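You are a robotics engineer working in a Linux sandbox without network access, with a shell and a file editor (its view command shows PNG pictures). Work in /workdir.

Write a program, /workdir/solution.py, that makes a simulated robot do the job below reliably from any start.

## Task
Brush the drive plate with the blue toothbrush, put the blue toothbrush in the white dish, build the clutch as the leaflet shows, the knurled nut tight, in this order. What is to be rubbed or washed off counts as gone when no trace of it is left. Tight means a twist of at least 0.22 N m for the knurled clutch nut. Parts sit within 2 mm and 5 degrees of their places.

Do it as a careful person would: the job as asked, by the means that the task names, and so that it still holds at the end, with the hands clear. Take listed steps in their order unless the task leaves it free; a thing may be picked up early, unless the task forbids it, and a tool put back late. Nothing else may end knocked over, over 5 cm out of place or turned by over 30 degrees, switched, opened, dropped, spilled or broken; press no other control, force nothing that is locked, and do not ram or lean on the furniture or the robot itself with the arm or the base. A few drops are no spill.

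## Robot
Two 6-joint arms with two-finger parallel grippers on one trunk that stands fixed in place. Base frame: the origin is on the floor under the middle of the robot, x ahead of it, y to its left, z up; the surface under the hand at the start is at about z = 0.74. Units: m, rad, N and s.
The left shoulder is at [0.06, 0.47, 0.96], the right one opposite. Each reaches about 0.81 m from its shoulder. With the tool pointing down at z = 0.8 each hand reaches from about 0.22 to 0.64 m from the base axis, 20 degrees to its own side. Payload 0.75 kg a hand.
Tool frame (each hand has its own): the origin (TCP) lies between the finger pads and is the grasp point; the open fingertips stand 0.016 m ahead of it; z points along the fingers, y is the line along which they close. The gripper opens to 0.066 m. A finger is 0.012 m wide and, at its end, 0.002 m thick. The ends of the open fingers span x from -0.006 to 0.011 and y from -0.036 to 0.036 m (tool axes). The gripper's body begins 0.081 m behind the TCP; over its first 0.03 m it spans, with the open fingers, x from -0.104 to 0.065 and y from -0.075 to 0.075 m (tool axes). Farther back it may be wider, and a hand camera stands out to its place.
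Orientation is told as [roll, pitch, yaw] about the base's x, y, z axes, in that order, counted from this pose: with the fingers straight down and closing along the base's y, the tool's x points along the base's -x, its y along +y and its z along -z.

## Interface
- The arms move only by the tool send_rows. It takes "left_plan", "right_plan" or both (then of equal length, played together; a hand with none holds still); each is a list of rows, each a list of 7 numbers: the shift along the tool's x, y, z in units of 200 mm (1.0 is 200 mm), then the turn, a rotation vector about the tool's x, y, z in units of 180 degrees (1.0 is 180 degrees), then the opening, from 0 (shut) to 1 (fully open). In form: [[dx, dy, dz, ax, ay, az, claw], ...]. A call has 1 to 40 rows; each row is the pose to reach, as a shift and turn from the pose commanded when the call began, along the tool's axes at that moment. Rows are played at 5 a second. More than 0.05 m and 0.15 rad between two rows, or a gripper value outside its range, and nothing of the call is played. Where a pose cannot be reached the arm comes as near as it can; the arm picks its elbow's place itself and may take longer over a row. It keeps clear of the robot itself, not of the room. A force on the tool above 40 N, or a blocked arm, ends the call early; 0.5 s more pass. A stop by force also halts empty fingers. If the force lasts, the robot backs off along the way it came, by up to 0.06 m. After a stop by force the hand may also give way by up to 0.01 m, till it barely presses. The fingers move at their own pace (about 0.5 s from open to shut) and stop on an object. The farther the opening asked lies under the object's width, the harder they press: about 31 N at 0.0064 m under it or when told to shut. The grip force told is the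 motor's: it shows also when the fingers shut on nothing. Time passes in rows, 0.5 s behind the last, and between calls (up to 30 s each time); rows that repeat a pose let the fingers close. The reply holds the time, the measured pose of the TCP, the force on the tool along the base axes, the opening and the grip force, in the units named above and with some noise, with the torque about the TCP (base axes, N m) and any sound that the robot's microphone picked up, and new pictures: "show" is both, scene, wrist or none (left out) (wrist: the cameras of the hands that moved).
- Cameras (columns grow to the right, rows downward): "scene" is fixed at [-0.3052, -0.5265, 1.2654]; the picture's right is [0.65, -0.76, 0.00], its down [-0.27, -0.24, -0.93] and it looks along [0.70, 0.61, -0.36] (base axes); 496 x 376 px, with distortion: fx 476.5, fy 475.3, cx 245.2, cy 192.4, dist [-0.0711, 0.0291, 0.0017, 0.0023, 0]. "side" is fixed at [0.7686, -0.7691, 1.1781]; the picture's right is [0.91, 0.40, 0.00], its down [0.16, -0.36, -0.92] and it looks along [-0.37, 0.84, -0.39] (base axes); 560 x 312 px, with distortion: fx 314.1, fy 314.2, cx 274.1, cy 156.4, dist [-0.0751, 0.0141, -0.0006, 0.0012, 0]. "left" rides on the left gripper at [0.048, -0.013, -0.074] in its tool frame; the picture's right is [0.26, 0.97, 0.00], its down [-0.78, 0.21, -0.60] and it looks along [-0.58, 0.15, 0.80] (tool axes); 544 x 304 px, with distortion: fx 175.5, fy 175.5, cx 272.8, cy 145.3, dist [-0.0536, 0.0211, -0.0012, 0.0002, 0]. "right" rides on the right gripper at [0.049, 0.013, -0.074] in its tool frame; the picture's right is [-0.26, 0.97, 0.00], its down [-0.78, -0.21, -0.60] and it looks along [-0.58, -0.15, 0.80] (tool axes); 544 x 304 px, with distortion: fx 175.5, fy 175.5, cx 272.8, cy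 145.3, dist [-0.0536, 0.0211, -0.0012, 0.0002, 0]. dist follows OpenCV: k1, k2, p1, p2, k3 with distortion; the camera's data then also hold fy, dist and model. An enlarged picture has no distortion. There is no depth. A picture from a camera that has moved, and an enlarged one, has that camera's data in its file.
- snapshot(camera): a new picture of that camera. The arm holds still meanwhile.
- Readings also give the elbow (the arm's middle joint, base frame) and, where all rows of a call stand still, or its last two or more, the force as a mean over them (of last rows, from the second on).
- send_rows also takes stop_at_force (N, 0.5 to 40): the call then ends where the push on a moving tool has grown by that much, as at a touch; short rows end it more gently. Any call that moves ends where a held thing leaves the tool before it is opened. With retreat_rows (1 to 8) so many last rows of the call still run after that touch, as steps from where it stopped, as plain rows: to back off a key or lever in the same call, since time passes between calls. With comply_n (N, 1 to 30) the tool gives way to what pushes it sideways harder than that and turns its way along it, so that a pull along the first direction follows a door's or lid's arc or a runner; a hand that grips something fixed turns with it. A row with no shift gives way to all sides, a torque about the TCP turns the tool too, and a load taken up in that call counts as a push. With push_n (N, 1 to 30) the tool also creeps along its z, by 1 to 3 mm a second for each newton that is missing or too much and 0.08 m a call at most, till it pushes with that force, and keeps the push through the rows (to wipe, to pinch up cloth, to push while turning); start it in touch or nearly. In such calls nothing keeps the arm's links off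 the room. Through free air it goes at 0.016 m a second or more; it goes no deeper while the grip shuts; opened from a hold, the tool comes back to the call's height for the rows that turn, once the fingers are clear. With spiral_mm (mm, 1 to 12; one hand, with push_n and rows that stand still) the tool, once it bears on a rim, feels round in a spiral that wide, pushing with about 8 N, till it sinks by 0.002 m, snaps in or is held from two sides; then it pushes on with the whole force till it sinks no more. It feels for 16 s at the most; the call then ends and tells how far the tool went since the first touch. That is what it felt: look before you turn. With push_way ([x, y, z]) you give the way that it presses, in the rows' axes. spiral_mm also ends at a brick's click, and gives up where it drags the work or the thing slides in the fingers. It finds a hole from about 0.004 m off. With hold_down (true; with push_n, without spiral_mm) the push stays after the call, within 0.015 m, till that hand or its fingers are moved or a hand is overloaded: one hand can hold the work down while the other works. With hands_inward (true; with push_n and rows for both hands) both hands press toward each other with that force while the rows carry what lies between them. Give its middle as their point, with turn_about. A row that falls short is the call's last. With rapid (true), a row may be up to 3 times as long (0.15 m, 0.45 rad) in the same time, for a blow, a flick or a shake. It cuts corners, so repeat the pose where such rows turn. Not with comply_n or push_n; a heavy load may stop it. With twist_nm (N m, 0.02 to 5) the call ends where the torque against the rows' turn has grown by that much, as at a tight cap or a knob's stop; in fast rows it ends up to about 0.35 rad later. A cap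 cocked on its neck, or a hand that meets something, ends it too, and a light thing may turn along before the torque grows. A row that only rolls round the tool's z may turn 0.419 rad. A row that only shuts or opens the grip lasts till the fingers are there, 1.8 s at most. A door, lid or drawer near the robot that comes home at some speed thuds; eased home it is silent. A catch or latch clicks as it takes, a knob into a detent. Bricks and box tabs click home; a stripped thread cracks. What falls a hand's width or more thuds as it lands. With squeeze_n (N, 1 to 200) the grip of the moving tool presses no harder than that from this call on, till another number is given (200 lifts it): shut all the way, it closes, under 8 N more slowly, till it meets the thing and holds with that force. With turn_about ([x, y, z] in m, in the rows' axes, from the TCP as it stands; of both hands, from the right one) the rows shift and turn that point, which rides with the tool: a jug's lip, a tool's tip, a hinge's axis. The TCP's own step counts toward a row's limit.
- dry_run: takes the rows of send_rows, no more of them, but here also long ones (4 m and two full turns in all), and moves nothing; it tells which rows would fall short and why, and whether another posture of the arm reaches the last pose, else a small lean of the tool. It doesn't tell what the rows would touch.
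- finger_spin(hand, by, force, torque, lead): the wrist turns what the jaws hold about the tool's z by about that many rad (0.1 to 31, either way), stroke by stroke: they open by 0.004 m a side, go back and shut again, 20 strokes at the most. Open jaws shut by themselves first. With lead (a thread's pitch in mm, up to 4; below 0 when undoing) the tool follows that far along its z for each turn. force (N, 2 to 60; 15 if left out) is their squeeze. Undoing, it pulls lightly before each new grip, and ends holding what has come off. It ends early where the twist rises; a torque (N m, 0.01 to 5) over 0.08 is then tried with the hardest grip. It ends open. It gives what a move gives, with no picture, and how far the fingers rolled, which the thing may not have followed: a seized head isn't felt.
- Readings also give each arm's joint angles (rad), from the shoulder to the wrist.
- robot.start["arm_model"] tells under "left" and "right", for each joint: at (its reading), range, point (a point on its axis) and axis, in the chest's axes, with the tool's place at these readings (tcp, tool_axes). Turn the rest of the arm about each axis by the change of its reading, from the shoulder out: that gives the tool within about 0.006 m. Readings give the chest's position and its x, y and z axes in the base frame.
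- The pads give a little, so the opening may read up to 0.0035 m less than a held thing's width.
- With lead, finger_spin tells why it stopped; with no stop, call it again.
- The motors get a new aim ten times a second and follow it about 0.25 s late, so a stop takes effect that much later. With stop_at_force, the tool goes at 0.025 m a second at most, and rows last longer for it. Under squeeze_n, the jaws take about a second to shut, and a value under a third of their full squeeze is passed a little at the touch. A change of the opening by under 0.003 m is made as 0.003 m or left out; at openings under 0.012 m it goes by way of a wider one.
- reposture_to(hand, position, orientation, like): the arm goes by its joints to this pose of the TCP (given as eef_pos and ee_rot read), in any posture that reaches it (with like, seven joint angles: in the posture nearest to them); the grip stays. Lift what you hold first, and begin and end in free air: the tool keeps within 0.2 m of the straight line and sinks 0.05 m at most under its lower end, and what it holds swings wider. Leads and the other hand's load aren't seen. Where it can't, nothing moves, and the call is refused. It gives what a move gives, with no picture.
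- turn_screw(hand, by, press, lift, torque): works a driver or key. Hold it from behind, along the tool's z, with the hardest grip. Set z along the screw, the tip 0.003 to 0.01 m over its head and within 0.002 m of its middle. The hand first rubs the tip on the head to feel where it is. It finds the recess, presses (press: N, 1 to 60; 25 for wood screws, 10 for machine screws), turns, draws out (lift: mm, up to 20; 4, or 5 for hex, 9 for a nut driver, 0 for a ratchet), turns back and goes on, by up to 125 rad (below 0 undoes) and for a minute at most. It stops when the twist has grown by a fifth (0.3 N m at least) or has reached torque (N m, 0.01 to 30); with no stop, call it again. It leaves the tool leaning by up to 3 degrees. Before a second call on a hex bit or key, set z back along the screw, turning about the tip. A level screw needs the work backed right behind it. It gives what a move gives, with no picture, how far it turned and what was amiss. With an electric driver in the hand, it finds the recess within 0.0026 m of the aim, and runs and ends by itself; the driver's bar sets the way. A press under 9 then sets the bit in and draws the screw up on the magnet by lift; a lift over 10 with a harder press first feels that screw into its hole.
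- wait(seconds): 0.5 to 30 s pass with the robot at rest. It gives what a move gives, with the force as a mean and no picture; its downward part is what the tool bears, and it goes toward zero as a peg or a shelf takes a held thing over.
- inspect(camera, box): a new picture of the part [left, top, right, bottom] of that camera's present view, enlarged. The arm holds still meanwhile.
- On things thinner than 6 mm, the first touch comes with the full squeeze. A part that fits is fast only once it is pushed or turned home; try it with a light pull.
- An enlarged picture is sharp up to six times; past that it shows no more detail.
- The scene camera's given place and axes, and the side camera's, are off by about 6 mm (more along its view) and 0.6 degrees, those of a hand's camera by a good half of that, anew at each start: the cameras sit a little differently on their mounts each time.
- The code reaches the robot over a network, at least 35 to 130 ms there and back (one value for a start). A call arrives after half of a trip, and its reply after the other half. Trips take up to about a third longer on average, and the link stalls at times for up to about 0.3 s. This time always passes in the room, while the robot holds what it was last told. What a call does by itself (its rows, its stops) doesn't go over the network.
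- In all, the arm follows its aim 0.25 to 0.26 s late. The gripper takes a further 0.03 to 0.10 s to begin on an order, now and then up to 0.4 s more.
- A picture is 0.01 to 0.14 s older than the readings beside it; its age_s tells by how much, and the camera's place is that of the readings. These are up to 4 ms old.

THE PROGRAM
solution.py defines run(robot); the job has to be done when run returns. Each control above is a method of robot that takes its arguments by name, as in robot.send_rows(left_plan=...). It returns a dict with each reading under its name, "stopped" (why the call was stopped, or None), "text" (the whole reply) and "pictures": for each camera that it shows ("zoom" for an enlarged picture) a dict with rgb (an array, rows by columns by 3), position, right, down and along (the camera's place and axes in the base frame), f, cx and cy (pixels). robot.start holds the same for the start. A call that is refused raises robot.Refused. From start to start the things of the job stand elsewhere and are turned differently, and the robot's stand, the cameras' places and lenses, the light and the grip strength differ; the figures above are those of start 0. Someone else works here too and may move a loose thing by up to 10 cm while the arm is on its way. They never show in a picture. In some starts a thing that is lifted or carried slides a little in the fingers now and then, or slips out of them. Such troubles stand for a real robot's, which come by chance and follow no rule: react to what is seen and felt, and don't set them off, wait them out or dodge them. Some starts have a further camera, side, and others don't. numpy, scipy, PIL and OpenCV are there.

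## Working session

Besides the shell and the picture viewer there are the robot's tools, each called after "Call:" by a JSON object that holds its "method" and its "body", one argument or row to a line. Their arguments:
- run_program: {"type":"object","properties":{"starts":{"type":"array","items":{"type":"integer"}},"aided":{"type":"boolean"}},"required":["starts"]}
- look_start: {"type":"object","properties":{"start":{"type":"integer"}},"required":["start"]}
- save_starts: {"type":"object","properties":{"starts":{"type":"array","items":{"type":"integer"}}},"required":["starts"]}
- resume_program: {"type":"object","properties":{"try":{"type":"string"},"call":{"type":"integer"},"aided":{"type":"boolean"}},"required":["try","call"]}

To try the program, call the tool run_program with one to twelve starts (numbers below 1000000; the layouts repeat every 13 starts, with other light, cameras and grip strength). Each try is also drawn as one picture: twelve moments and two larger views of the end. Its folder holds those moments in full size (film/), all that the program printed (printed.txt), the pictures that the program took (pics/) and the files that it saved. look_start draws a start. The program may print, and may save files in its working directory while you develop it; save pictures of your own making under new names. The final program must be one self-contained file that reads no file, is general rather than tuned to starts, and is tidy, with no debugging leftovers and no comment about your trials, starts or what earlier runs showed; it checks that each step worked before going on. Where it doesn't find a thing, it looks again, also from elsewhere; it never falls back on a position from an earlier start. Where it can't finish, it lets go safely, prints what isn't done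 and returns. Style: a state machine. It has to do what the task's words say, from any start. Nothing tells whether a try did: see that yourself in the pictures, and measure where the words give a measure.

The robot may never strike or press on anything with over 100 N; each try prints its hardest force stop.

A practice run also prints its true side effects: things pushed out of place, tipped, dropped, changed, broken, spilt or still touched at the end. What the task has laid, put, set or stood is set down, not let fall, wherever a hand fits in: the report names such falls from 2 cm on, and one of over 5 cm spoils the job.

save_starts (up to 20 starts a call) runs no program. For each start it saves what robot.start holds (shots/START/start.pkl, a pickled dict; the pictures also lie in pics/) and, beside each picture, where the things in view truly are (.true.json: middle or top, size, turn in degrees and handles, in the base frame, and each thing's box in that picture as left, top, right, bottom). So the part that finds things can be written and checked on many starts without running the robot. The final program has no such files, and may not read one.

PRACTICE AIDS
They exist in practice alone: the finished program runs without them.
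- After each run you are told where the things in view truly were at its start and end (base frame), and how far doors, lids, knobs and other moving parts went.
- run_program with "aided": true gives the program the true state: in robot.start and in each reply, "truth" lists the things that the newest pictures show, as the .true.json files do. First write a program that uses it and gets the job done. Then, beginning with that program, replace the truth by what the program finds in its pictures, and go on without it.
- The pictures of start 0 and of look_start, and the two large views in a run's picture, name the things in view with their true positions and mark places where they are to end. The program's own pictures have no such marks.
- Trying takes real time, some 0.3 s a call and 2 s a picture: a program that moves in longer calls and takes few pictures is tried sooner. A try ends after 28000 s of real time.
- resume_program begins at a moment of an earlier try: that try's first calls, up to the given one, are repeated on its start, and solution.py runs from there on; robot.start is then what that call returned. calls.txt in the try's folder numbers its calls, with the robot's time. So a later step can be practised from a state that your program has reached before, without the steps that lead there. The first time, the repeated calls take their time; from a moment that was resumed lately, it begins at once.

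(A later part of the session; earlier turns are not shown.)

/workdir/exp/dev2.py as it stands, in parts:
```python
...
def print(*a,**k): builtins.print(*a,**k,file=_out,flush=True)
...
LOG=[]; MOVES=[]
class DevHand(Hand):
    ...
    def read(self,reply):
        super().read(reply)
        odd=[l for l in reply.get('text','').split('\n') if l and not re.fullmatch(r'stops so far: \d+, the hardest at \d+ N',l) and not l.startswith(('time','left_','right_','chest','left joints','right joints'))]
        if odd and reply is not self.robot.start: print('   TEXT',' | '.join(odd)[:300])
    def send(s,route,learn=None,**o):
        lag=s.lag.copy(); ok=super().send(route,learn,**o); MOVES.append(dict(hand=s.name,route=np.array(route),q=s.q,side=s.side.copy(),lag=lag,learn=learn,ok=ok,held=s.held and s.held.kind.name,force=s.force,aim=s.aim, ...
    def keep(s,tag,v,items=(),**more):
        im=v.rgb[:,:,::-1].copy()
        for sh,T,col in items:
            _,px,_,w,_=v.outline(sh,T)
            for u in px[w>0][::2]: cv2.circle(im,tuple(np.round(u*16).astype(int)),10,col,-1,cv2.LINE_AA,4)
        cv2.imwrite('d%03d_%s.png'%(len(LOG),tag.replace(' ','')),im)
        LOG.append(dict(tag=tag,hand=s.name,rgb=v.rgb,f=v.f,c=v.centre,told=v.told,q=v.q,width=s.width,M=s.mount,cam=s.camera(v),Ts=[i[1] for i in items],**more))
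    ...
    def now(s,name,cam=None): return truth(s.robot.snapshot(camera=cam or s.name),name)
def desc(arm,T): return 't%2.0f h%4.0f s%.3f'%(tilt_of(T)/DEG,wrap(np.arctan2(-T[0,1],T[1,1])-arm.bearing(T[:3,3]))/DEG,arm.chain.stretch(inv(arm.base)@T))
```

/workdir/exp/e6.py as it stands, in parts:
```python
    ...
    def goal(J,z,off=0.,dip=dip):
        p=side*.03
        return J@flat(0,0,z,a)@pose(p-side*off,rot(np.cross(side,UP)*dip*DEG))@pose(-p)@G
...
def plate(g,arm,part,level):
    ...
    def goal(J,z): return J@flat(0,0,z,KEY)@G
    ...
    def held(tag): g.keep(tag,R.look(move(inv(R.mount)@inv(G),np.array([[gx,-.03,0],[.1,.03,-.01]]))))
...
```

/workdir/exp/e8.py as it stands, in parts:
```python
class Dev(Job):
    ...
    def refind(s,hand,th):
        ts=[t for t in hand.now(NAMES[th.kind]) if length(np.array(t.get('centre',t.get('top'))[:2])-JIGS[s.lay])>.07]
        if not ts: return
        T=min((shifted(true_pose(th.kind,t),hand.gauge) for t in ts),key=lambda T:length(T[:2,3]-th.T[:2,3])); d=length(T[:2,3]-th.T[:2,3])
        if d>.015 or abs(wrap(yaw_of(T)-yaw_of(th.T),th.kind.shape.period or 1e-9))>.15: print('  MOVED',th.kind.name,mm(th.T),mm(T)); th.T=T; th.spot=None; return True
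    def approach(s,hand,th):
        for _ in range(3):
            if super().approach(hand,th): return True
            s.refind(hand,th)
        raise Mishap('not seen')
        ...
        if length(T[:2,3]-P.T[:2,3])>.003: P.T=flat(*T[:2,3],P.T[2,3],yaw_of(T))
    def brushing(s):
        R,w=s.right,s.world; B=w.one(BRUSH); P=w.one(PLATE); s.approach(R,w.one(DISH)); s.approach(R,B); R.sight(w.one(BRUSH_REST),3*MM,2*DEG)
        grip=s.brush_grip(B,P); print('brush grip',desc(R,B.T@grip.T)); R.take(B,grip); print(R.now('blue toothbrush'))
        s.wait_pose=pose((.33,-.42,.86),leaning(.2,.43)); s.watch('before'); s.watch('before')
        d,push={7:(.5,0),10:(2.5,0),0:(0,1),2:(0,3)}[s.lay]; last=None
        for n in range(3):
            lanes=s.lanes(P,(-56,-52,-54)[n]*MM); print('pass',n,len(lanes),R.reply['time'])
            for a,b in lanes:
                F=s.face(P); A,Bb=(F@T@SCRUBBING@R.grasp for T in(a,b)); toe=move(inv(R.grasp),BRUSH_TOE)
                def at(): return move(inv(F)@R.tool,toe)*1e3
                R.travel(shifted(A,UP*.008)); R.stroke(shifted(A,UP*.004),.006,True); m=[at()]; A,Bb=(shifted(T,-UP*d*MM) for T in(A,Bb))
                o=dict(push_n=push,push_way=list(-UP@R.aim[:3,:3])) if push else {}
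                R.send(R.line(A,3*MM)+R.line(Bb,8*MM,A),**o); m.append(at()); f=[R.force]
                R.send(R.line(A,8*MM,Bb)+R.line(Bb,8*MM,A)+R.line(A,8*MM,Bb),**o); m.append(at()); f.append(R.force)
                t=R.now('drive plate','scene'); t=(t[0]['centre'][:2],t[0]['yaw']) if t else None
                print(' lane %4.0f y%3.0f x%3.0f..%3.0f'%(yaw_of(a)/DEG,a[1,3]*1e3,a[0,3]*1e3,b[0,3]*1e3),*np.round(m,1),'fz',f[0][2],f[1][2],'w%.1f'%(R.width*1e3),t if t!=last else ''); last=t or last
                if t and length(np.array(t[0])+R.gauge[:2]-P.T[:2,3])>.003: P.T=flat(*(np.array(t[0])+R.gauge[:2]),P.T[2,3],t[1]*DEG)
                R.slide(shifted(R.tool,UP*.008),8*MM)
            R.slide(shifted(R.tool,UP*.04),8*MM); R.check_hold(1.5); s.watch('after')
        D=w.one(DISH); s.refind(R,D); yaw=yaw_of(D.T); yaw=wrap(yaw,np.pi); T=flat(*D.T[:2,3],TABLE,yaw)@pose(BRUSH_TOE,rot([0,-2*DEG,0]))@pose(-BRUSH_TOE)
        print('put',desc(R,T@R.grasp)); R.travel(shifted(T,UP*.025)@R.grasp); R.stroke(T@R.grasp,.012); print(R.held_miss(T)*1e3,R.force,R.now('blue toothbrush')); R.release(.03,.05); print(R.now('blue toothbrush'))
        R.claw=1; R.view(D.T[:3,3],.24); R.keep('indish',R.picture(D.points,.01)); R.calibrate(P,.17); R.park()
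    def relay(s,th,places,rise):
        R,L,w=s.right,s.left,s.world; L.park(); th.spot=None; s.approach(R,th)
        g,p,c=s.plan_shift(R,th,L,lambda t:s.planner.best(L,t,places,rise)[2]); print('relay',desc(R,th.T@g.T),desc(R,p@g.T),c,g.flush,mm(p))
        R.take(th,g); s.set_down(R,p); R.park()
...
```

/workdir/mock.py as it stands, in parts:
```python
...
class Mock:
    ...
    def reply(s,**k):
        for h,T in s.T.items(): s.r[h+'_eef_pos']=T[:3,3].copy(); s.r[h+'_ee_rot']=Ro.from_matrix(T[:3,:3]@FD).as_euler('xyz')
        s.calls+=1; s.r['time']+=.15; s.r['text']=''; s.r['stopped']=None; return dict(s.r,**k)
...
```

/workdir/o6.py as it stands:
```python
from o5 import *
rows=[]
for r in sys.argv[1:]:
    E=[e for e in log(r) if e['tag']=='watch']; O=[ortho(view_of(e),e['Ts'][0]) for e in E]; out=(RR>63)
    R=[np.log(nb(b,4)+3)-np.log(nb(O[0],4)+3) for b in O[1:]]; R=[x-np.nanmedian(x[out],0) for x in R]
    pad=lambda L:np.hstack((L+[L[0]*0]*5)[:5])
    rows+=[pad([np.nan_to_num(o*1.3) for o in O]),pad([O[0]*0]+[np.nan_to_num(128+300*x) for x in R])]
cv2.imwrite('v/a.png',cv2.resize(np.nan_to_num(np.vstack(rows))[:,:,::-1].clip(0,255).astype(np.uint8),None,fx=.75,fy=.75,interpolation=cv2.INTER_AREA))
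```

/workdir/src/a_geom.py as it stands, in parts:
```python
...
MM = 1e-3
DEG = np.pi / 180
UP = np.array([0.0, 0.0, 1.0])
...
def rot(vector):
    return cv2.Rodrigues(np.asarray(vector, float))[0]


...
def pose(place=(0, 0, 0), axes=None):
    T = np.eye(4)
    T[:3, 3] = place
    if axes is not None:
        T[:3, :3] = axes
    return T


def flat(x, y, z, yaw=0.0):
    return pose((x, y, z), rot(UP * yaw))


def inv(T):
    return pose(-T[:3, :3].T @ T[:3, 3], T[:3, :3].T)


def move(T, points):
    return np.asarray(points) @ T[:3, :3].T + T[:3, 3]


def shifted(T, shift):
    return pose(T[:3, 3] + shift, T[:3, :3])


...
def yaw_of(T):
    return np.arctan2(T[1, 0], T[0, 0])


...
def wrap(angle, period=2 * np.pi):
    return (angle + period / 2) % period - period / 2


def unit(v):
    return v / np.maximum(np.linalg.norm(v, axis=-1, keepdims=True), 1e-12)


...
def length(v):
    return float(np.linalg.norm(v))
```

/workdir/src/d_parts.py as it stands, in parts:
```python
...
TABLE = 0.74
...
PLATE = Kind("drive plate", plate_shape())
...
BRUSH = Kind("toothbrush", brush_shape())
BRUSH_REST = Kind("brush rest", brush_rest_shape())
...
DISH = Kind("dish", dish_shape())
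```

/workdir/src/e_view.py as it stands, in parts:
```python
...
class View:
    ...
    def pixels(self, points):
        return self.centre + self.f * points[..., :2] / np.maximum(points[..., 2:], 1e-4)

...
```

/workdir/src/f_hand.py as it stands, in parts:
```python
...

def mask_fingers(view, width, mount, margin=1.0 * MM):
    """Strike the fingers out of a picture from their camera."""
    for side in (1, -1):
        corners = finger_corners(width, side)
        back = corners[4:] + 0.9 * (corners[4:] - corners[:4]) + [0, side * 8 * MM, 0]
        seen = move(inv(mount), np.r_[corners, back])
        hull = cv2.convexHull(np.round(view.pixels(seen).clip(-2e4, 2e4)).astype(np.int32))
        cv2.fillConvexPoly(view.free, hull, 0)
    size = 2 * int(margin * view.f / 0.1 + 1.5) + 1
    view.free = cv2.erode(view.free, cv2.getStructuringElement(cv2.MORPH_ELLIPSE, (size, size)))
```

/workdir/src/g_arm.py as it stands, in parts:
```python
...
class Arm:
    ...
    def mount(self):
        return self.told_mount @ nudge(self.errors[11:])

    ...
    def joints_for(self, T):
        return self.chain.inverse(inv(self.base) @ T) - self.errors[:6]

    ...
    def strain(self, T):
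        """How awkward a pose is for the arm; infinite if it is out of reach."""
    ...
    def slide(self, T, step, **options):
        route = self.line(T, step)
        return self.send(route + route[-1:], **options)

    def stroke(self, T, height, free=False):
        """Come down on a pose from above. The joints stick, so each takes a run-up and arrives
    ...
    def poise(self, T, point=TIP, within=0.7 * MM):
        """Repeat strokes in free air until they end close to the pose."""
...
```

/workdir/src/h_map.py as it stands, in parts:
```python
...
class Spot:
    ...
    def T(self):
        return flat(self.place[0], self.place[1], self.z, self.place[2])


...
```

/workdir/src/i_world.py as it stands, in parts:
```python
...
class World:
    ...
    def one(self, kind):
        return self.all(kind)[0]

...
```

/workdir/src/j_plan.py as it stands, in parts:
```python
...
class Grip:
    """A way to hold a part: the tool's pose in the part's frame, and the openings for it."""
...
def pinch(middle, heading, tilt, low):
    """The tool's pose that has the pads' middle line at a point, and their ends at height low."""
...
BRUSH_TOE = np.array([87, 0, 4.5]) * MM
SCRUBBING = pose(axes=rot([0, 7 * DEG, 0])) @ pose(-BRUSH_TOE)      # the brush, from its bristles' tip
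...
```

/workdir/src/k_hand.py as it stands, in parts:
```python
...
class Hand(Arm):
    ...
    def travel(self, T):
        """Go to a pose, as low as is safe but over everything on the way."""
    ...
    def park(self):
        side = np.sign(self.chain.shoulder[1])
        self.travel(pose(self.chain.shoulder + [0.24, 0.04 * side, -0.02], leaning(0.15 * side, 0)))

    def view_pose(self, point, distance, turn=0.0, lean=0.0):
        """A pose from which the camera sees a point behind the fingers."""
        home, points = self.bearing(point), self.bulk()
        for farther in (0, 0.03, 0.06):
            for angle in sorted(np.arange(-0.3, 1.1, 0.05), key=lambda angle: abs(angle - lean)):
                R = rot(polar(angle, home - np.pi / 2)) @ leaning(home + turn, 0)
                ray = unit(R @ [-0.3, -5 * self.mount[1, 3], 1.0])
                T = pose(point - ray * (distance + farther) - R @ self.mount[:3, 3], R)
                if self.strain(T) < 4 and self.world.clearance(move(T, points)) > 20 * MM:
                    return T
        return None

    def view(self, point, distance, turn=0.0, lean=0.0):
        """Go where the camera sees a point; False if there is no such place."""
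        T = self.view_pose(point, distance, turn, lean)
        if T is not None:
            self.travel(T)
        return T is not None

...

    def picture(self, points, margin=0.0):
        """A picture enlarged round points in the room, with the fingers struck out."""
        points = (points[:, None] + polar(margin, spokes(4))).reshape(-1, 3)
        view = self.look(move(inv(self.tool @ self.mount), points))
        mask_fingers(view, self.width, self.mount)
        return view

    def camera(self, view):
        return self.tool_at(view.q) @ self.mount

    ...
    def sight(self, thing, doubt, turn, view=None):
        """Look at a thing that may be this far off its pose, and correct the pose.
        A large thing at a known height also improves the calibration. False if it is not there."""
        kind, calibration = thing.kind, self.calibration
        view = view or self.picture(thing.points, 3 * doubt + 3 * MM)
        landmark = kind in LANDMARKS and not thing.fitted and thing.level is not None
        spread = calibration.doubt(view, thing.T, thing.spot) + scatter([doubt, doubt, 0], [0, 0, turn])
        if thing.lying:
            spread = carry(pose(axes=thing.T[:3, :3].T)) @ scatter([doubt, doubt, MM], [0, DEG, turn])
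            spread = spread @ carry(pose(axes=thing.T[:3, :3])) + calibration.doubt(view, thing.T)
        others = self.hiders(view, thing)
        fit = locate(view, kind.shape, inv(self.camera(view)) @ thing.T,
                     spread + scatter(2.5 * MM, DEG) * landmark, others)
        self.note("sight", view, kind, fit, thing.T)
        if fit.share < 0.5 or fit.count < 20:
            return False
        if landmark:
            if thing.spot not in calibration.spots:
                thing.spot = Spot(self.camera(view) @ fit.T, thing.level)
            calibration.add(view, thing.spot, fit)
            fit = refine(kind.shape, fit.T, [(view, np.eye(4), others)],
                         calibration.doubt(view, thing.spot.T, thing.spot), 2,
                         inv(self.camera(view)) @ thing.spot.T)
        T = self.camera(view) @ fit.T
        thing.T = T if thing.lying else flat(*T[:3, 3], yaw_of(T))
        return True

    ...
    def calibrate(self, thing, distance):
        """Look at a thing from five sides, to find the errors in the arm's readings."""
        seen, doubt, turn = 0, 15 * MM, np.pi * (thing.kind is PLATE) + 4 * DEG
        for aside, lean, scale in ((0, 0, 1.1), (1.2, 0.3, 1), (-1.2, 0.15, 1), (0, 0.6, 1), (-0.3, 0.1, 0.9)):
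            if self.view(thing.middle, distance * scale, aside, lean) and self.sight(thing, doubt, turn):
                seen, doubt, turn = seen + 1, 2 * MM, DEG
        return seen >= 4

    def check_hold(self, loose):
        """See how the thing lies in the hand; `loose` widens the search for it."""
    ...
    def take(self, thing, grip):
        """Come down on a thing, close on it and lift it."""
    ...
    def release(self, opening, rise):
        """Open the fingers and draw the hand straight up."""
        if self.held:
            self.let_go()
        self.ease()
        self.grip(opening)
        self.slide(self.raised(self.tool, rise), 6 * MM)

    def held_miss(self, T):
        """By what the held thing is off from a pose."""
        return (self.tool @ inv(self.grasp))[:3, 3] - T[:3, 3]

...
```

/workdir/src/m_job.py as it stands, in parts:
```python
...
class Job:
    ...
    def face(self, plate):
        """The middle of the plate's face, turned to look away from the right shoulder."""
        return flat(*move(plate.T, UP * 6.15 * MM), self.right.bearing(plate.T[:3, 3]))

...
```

View /workdir/v/a.png

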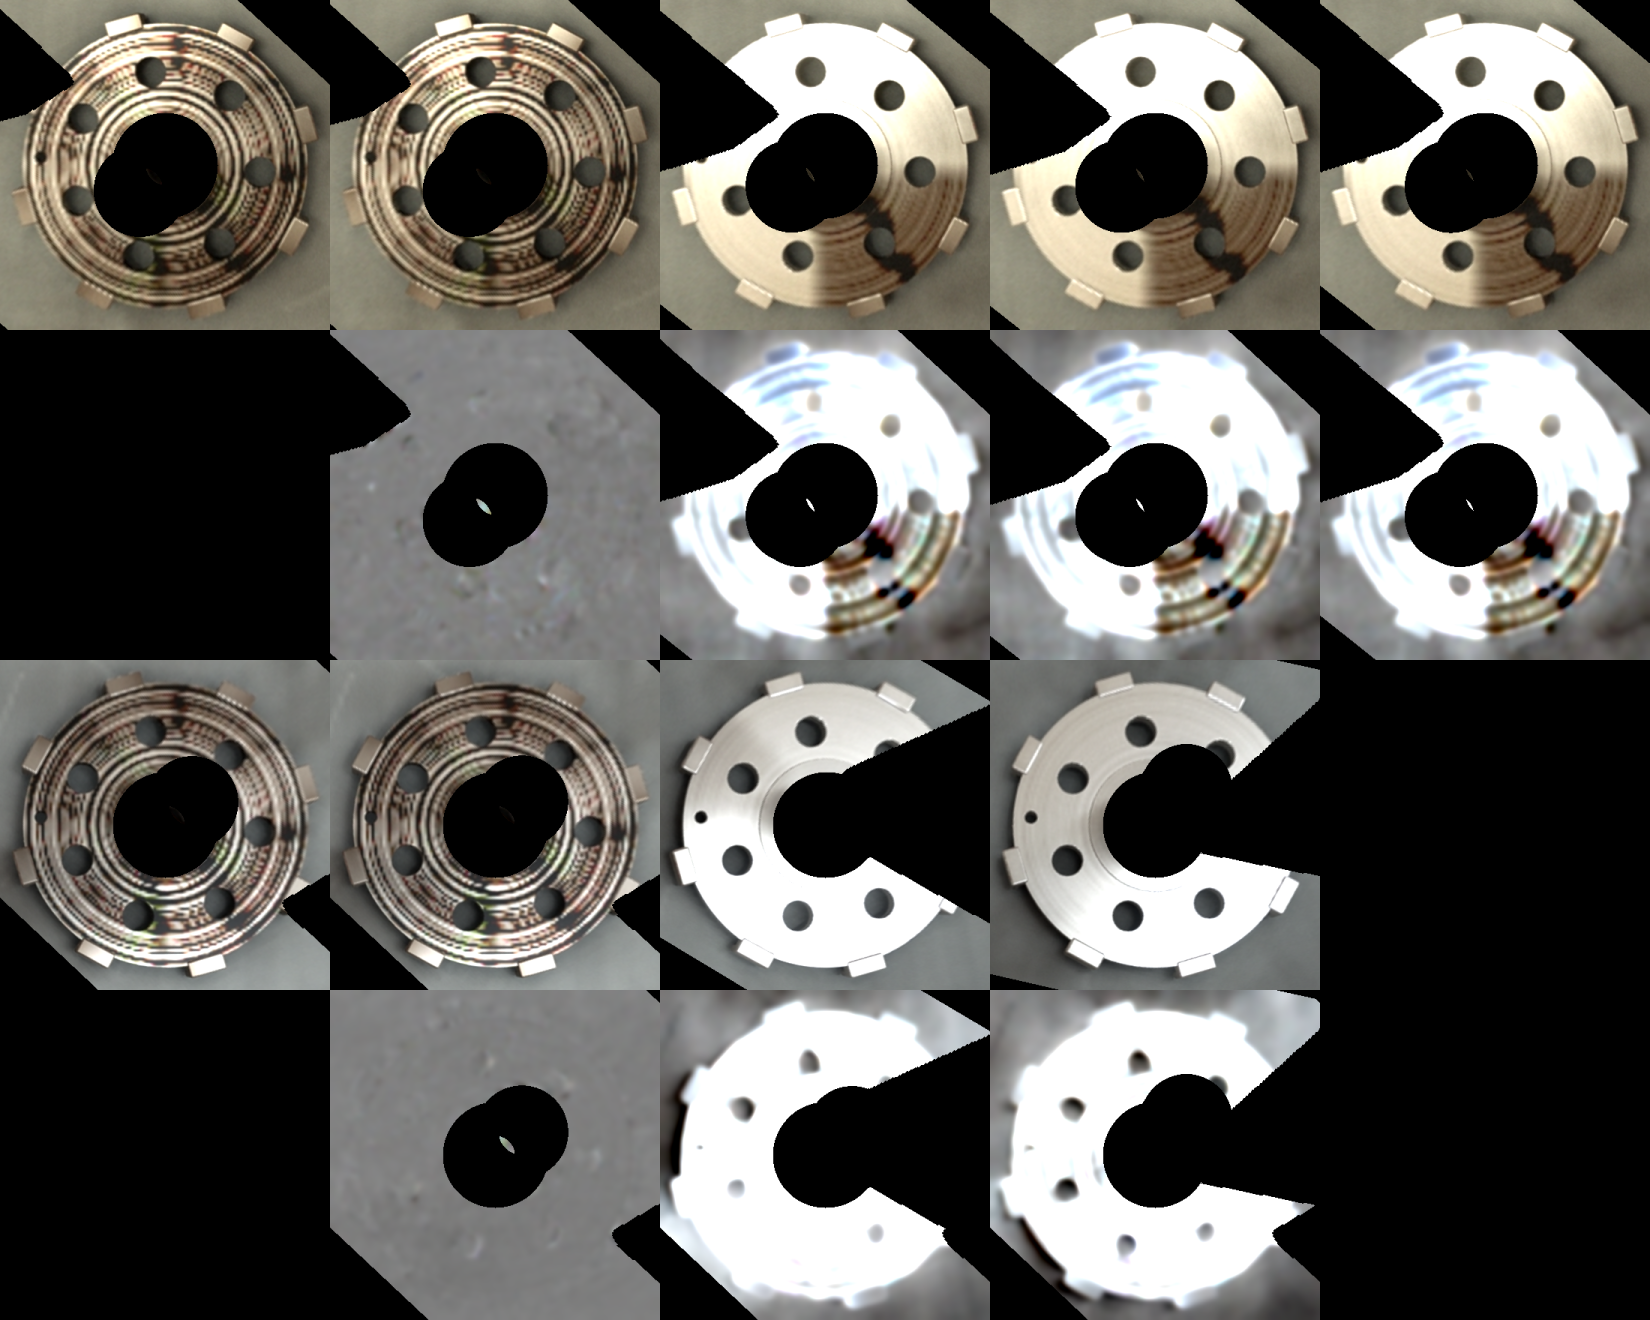

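```bash
cd /workdir
python3 - <<'E'
s=open('src/k_hand.py').read()
s=s.replace("""                ray = unit(R @ [-0.3, -5 * self.mount[1, 3], 1.0])""","""                ray = unit(R @ [-0.3, self.mount[1, 3] * (40 if self.held else -5), 1.0])""")
s=s.replace("""        mask_fingers(view, self.width, self.mount)
        return view
""","""        mask_fingers(view, self.width, self.mount)
        if hide_held:
            mask(view, move(inv(self.grasp @ self.mount), self.held.kind.points))
        return view
""").replace("def picture(self, points, margin=0.0):","def picture(self, points, margin=0.0, hide_held=False):")
s=s.replace("view = view or self.picture(thing.points, 3 * doubt + 3 * MM)","view = view or self.picture(thing.points, 3 * doubt + 3 * MM, self.held and self.held.kind is BRUSH)")
open('src/k_hand.py','w').write(s)
s=open('src/f_hand.py').read()
s=s.replace('''def mask_fingers(''','''def mask(view, points):
    """Strike the hull of some points out of a picture."""
    hull = cv2.convexHull(np.round(view.pixels(points).clip(-2e4, 2e4)).astype(np.int32))
    cv2.fillConvexPoly(view.free, hull, 0)


def mask_fingers(''')
s=s.replace('''        seen = move(inv(mount), np.r_[corners, back])
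        hull = cv2.convexHull(np.round(view.pixels(seen).clip(-2e4, 2e4)).astype(np.int32))
        cv2.fillConvexPoly(view.free, hull, 0)
''','''        mask(view, move(inv(mount), np.r_[corners, back]))
''')
open('src/f_hand.py','w').write(s)
s=open('exp/e8.py').read()
a=s.index("    def brushing(s):"); b=s.index("    def relay(")
s=s[:a]+'''    def see(s):
        R,P=s.right,s.world.one(PLATE); R.slide(shifted(R.tool,UP*.04),8*MM); R.check_hold(1.5); R.view(P.middle,.2,0,.1); P.spot=None; lv=P.level; P.level=None
        if not R.sight(P,6*MM,8*DEG): s.refind(R,P); R.sight(P,4*MM,4*DEG)
        P.level=lv; LOG[-1]['tag']='watch'; t=R.now('drive plate'); print(' SEE',t and (t[0]['centre'],t[0]['yaw']),R.reply['time'])
    def rub(s,x,y,amp,aside,want,radial=False):
        R,P=s.right,s.world.one(PLATE); F=s.face(P); A=F@flat(x*MM,y*MM,0,aside*DEG)@SCRUBBING@R.grasp; toe=move(inv(R.grasp),BRUSH_TOE)
        print('rub',x,y,amp,aside,'plate angle %.0f'%(wrap(np.arctan2(y,x)+yaw_of(F)-yaw_of(P.T))/DEG),desc(R,A),R.strain(A))
        if R.strain(A)==np.inf: return
        R.travel(shifted(A,UP*.014)); R.poise(shifted(A,UP*.004),toe,1*MM); z=.004; reach=length((move(A,toe)-R.chain.shoulder)[:2]); e=np.eye(6)[0]*amp*MM/reach; good=0; out=[]
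        for n in range(30):
            if n==0 or lag<4: z-=.0008
            if z<-.012: break
            q=R.joints_for(shifted(A,UP*z)); ee=e*(.4 if radial else 1)
            way=[q+ee*t for t in(0,.5,1,1,.5,0,-.5,-1,-1,-.5,0,.5,1,1)]
            R.send(way); lag=(R.goal[0]-R.q[0])*reach*1e3; out.append('%.1f:%.1f/%.1f'%(z*1e3,move(inv(F)@R.tool,toe)[2]*1e3,lag)); good+=lag>=4
            if good>=(1 if radial else want): break
        print('   ',' '.join(out))
        if radial:
            for n in range(want):
                d=F[:3,0]*amp*MM; R.send([R.joints_for(shifted(A,UP*z+d*t)) for t in(0,.5,1,1,.5,0,-.5,-1,-1,-.5,0,.5,1,1)]); print('    radial',move(inv(F)@R.tool,toe)*1e3,R.force)
        s.see()
    def brushing(s):
        R,w=s.right,s.world; B=w.one(BRUSH); P=w.one(PLATE); s.approach(R,w.one(DISH)); s.approach(R,B); R.sight(w.one(BRUSH_REST),3*MM,2*DEG)
        hx,wd,aside,tilt={7:(33,6.2,0,10),10:(33,6.2,60,10),0:(0,11,0,25),2:(60,12,0,25)}[s.lay]
        grip=Grip(pinch(np.array([hx,0,18.5])*MM,0,tilt*DEG,11*MM),wd*MM,10*MM); print('brush grip',desc(R,B.T@grip.T)); R.take(B,grip); s.see()
        for n in range(3): s.rub(-42,0,20,aside,2+2*n)
        s.rub(-30,28,16,-20,4); s.rub(-30,-28,16,20,4); s.rub(0,42,20,-20,4,True); s.rub(0,-42,20,20,4,True); s.rub(40,0,20,80,4); s.rub(30,28,16,-40,4); s.rub(30,-28,16,40,4)
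        D=w.one(DISH); s.refind(R,D); yaw=yaw_of(D.T); yaw=wrap(yaw,np.pi); T=flat(*D.T[:2,3],TABLE,yaw)@pose(BRUSH_TOE,rot([0,-2*DEG,0]))@pose(-BRUSH_TOE)
        print('put',desc(R,T@R.grasp)); R.travel(shifted(T,UP*.025)@R.grasp); R.stroke(T@R.grasp,.012); print(R.held_miss(T)*1e3,R.force,R.now('blue toothbrush')); R.release(.03,.05); print(R.now('blue toothbrush'))
        R.claw=1; R.view(D.T[:3,3],.24); R.keep('indish',R.picture(D.points,.01)); R.calibrate(P,.17); R.park()
'''+s[b:]
open('exp/e9.py','w').write(s)
E
python3 mk.py exp/dev2.py exp/e9.py; for l in 0 2 7 10; do python3 mock.py $l fake; grep  "^rub\|Err\|grip\|put" /tmp/mock/out.txt | cut -c1-70 |tail -9; done
```

```text
time 1021.0999999999905 calls 332 pics 63
rub -42 0 20 0 plate angle 145 t18 h  -0 s0.387 1.011935642766508
rub -30 28 16 -20 plate angle 102 t18 h -27 s0.415 0.5974345043891338
rub -30 -28 16 20 plate angle -172 t18 h  27 s0.415 0.5884027784188556
rub 0 42 20 -20 plate angle 55 t18 h -28 s0.447 0.35928824955906347
rub 0 -42 20 20 plate angle -125 t18 h  28 s0.447 0.35289564712641297
rub 40 0 20 80 plate angle -35 t18 h  88 s0.607 inf
rub 30 28 16 -40 plate angle 8 t18 h -49 s0.508 0.18814106737229574
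rub 30 -28 16 40 plate angle -78 t18 h  49 s0.508 0.1888233751697076
put t27 h   2 s0.422
time 987.1499999999903 calls 329 pics 63
rub -42 0 20 0 plate angle -34 t18 h  -0 s0.438 0.5778877623668761
rub -30 28 16 -20 plate angle -77 t18 h -24 s0.458 0.34389241438507845
rub -30 -28 16 20 plate angle 9 t18 h  24 s0.459 0.33301577582978736
rub 0 42 20 -20 plate angle -124 t18 h -25 s0.490 0.16200039202549385
rub 0 -42 20 20 plate angle 56 t18 h  25 s0.491 0.1563429972871502
rub 40 0 20 80 plate angle 146 t18 h  82 s0.598 inf
rub 30 28 16 -40 plate angle -171 t18 h -44 s0.536 0.14890378242664598
rub 30 -28 16 40 plate angle 103 t18 h  44 s0.537 0.15046138812654777
put t27 h -18 s0.444
time 1044.9499999999905 calls 355 pics 66
rub -42 0 20 0 plate angle 113 t 3 h  -0 s0.414 0.03191715665361012
rub -30 28 16 -20 plate angle 70 t 3 h -26 s0.432 0.027904724615246315
rub -30 -28 16 20 plate angle 156 t 3 h  26 s0.432 0.02780607109862859
rub 0 42 20 -20 plate angle 23 t 3 h -27 s0.463 0.025768641836274593
rub 0 -42 20 20 plate angle -157 t 3 h  27 s0.464 0.0265285173153887
rub 40 0 20 80 plate angle -67 t 3 h  85 s0.549 0.2352357135672382
rub 30 28 16 -40 plate angle -24 t 3 h -47 s0.504 0.07419269126603459
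rub 30 -28 16 40 plate angle -110 t 3 h  47 s0.504 0.07499535365723972
put t12 h -10 s0.403
time 1033.79999999999 calls 356 pics 66
rub -42 0 20 60 plate angle -92 t 3 h  65 s0.442 0.14923264814162382
rub -30 28 16 -20 plate angle -135 t 3 h -26 s0.426 0.0332162976464280
rub -30 -28 16 20 plate angle -49 t 3 h  26 s0.427 0.03249226282541179
rub 0 42 20 -20 plate angle 178 t 3 h -27 s0.458 0.025936177495406335
rub 0 -42 20 20 plate angle -2 t 3 h  27 s0.458 0.026846223058968572
rub 40 0 20 80 plate angle 88 t 3 h  85 s0.543 0.23595594376606405
rub 30 28 16 -40 plate angle 131 t 3 h -47 s0.498 0.07456145611545996
rub 30 -28 16 40 plate angle 45 t 3 h  47 s0.499 0.07549233341250386
put t12 h -23 s0.380
```

```bash
cd /workdir; ls; wc -l src/* exp/*.py
```

```text
a1.py
a2.py
a3.py
a4.py
a5.py
b1.py
b2.py
base0.py
bundle.py
data.py
devshapes.py
exp
fit1.pkl
fit2.pkl
fit3.pkl
fit4.pkl
fit5.pkl
lay.py
lib.py
mk.py
mock.py
mont.py
o1.py
o2.py
o3.py
o4.py
o5.py
o6.py
old
ortho.py
out.txt
p1.py
p2.py
p3.py
pics
pl1.py
pred.pkl
q1.py
runs
shots
solution.py
src
start0
t1.py
t2.py
t3.py
t4.py
v
    85 src/a_geom.py
    50 src/b_kin.py
    99 src/c_shape.py
   175 src/d_parts.py
   173 src/e_view.py
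    67 src/f_hand.py
   205 src/g_arm.py
   111 src/h_map.py
    87 src/i_world.py
   101 src/j_plan.py
   248 src/k_hand.py
   238 src/m_job.py
    15 exp/dev.py
    42 exp/dev2.py
    34 exp/e1.py
    62 exp/e2.py
    36 exp/e3.py
    93 exp/e4.py
    22 exp/e5.py
   184 exp/e6.py
   118 exp/e7.py
   116 exp/e8.py
   124 exp/e9.py
    95 exp/rig.py
  2580 total
```

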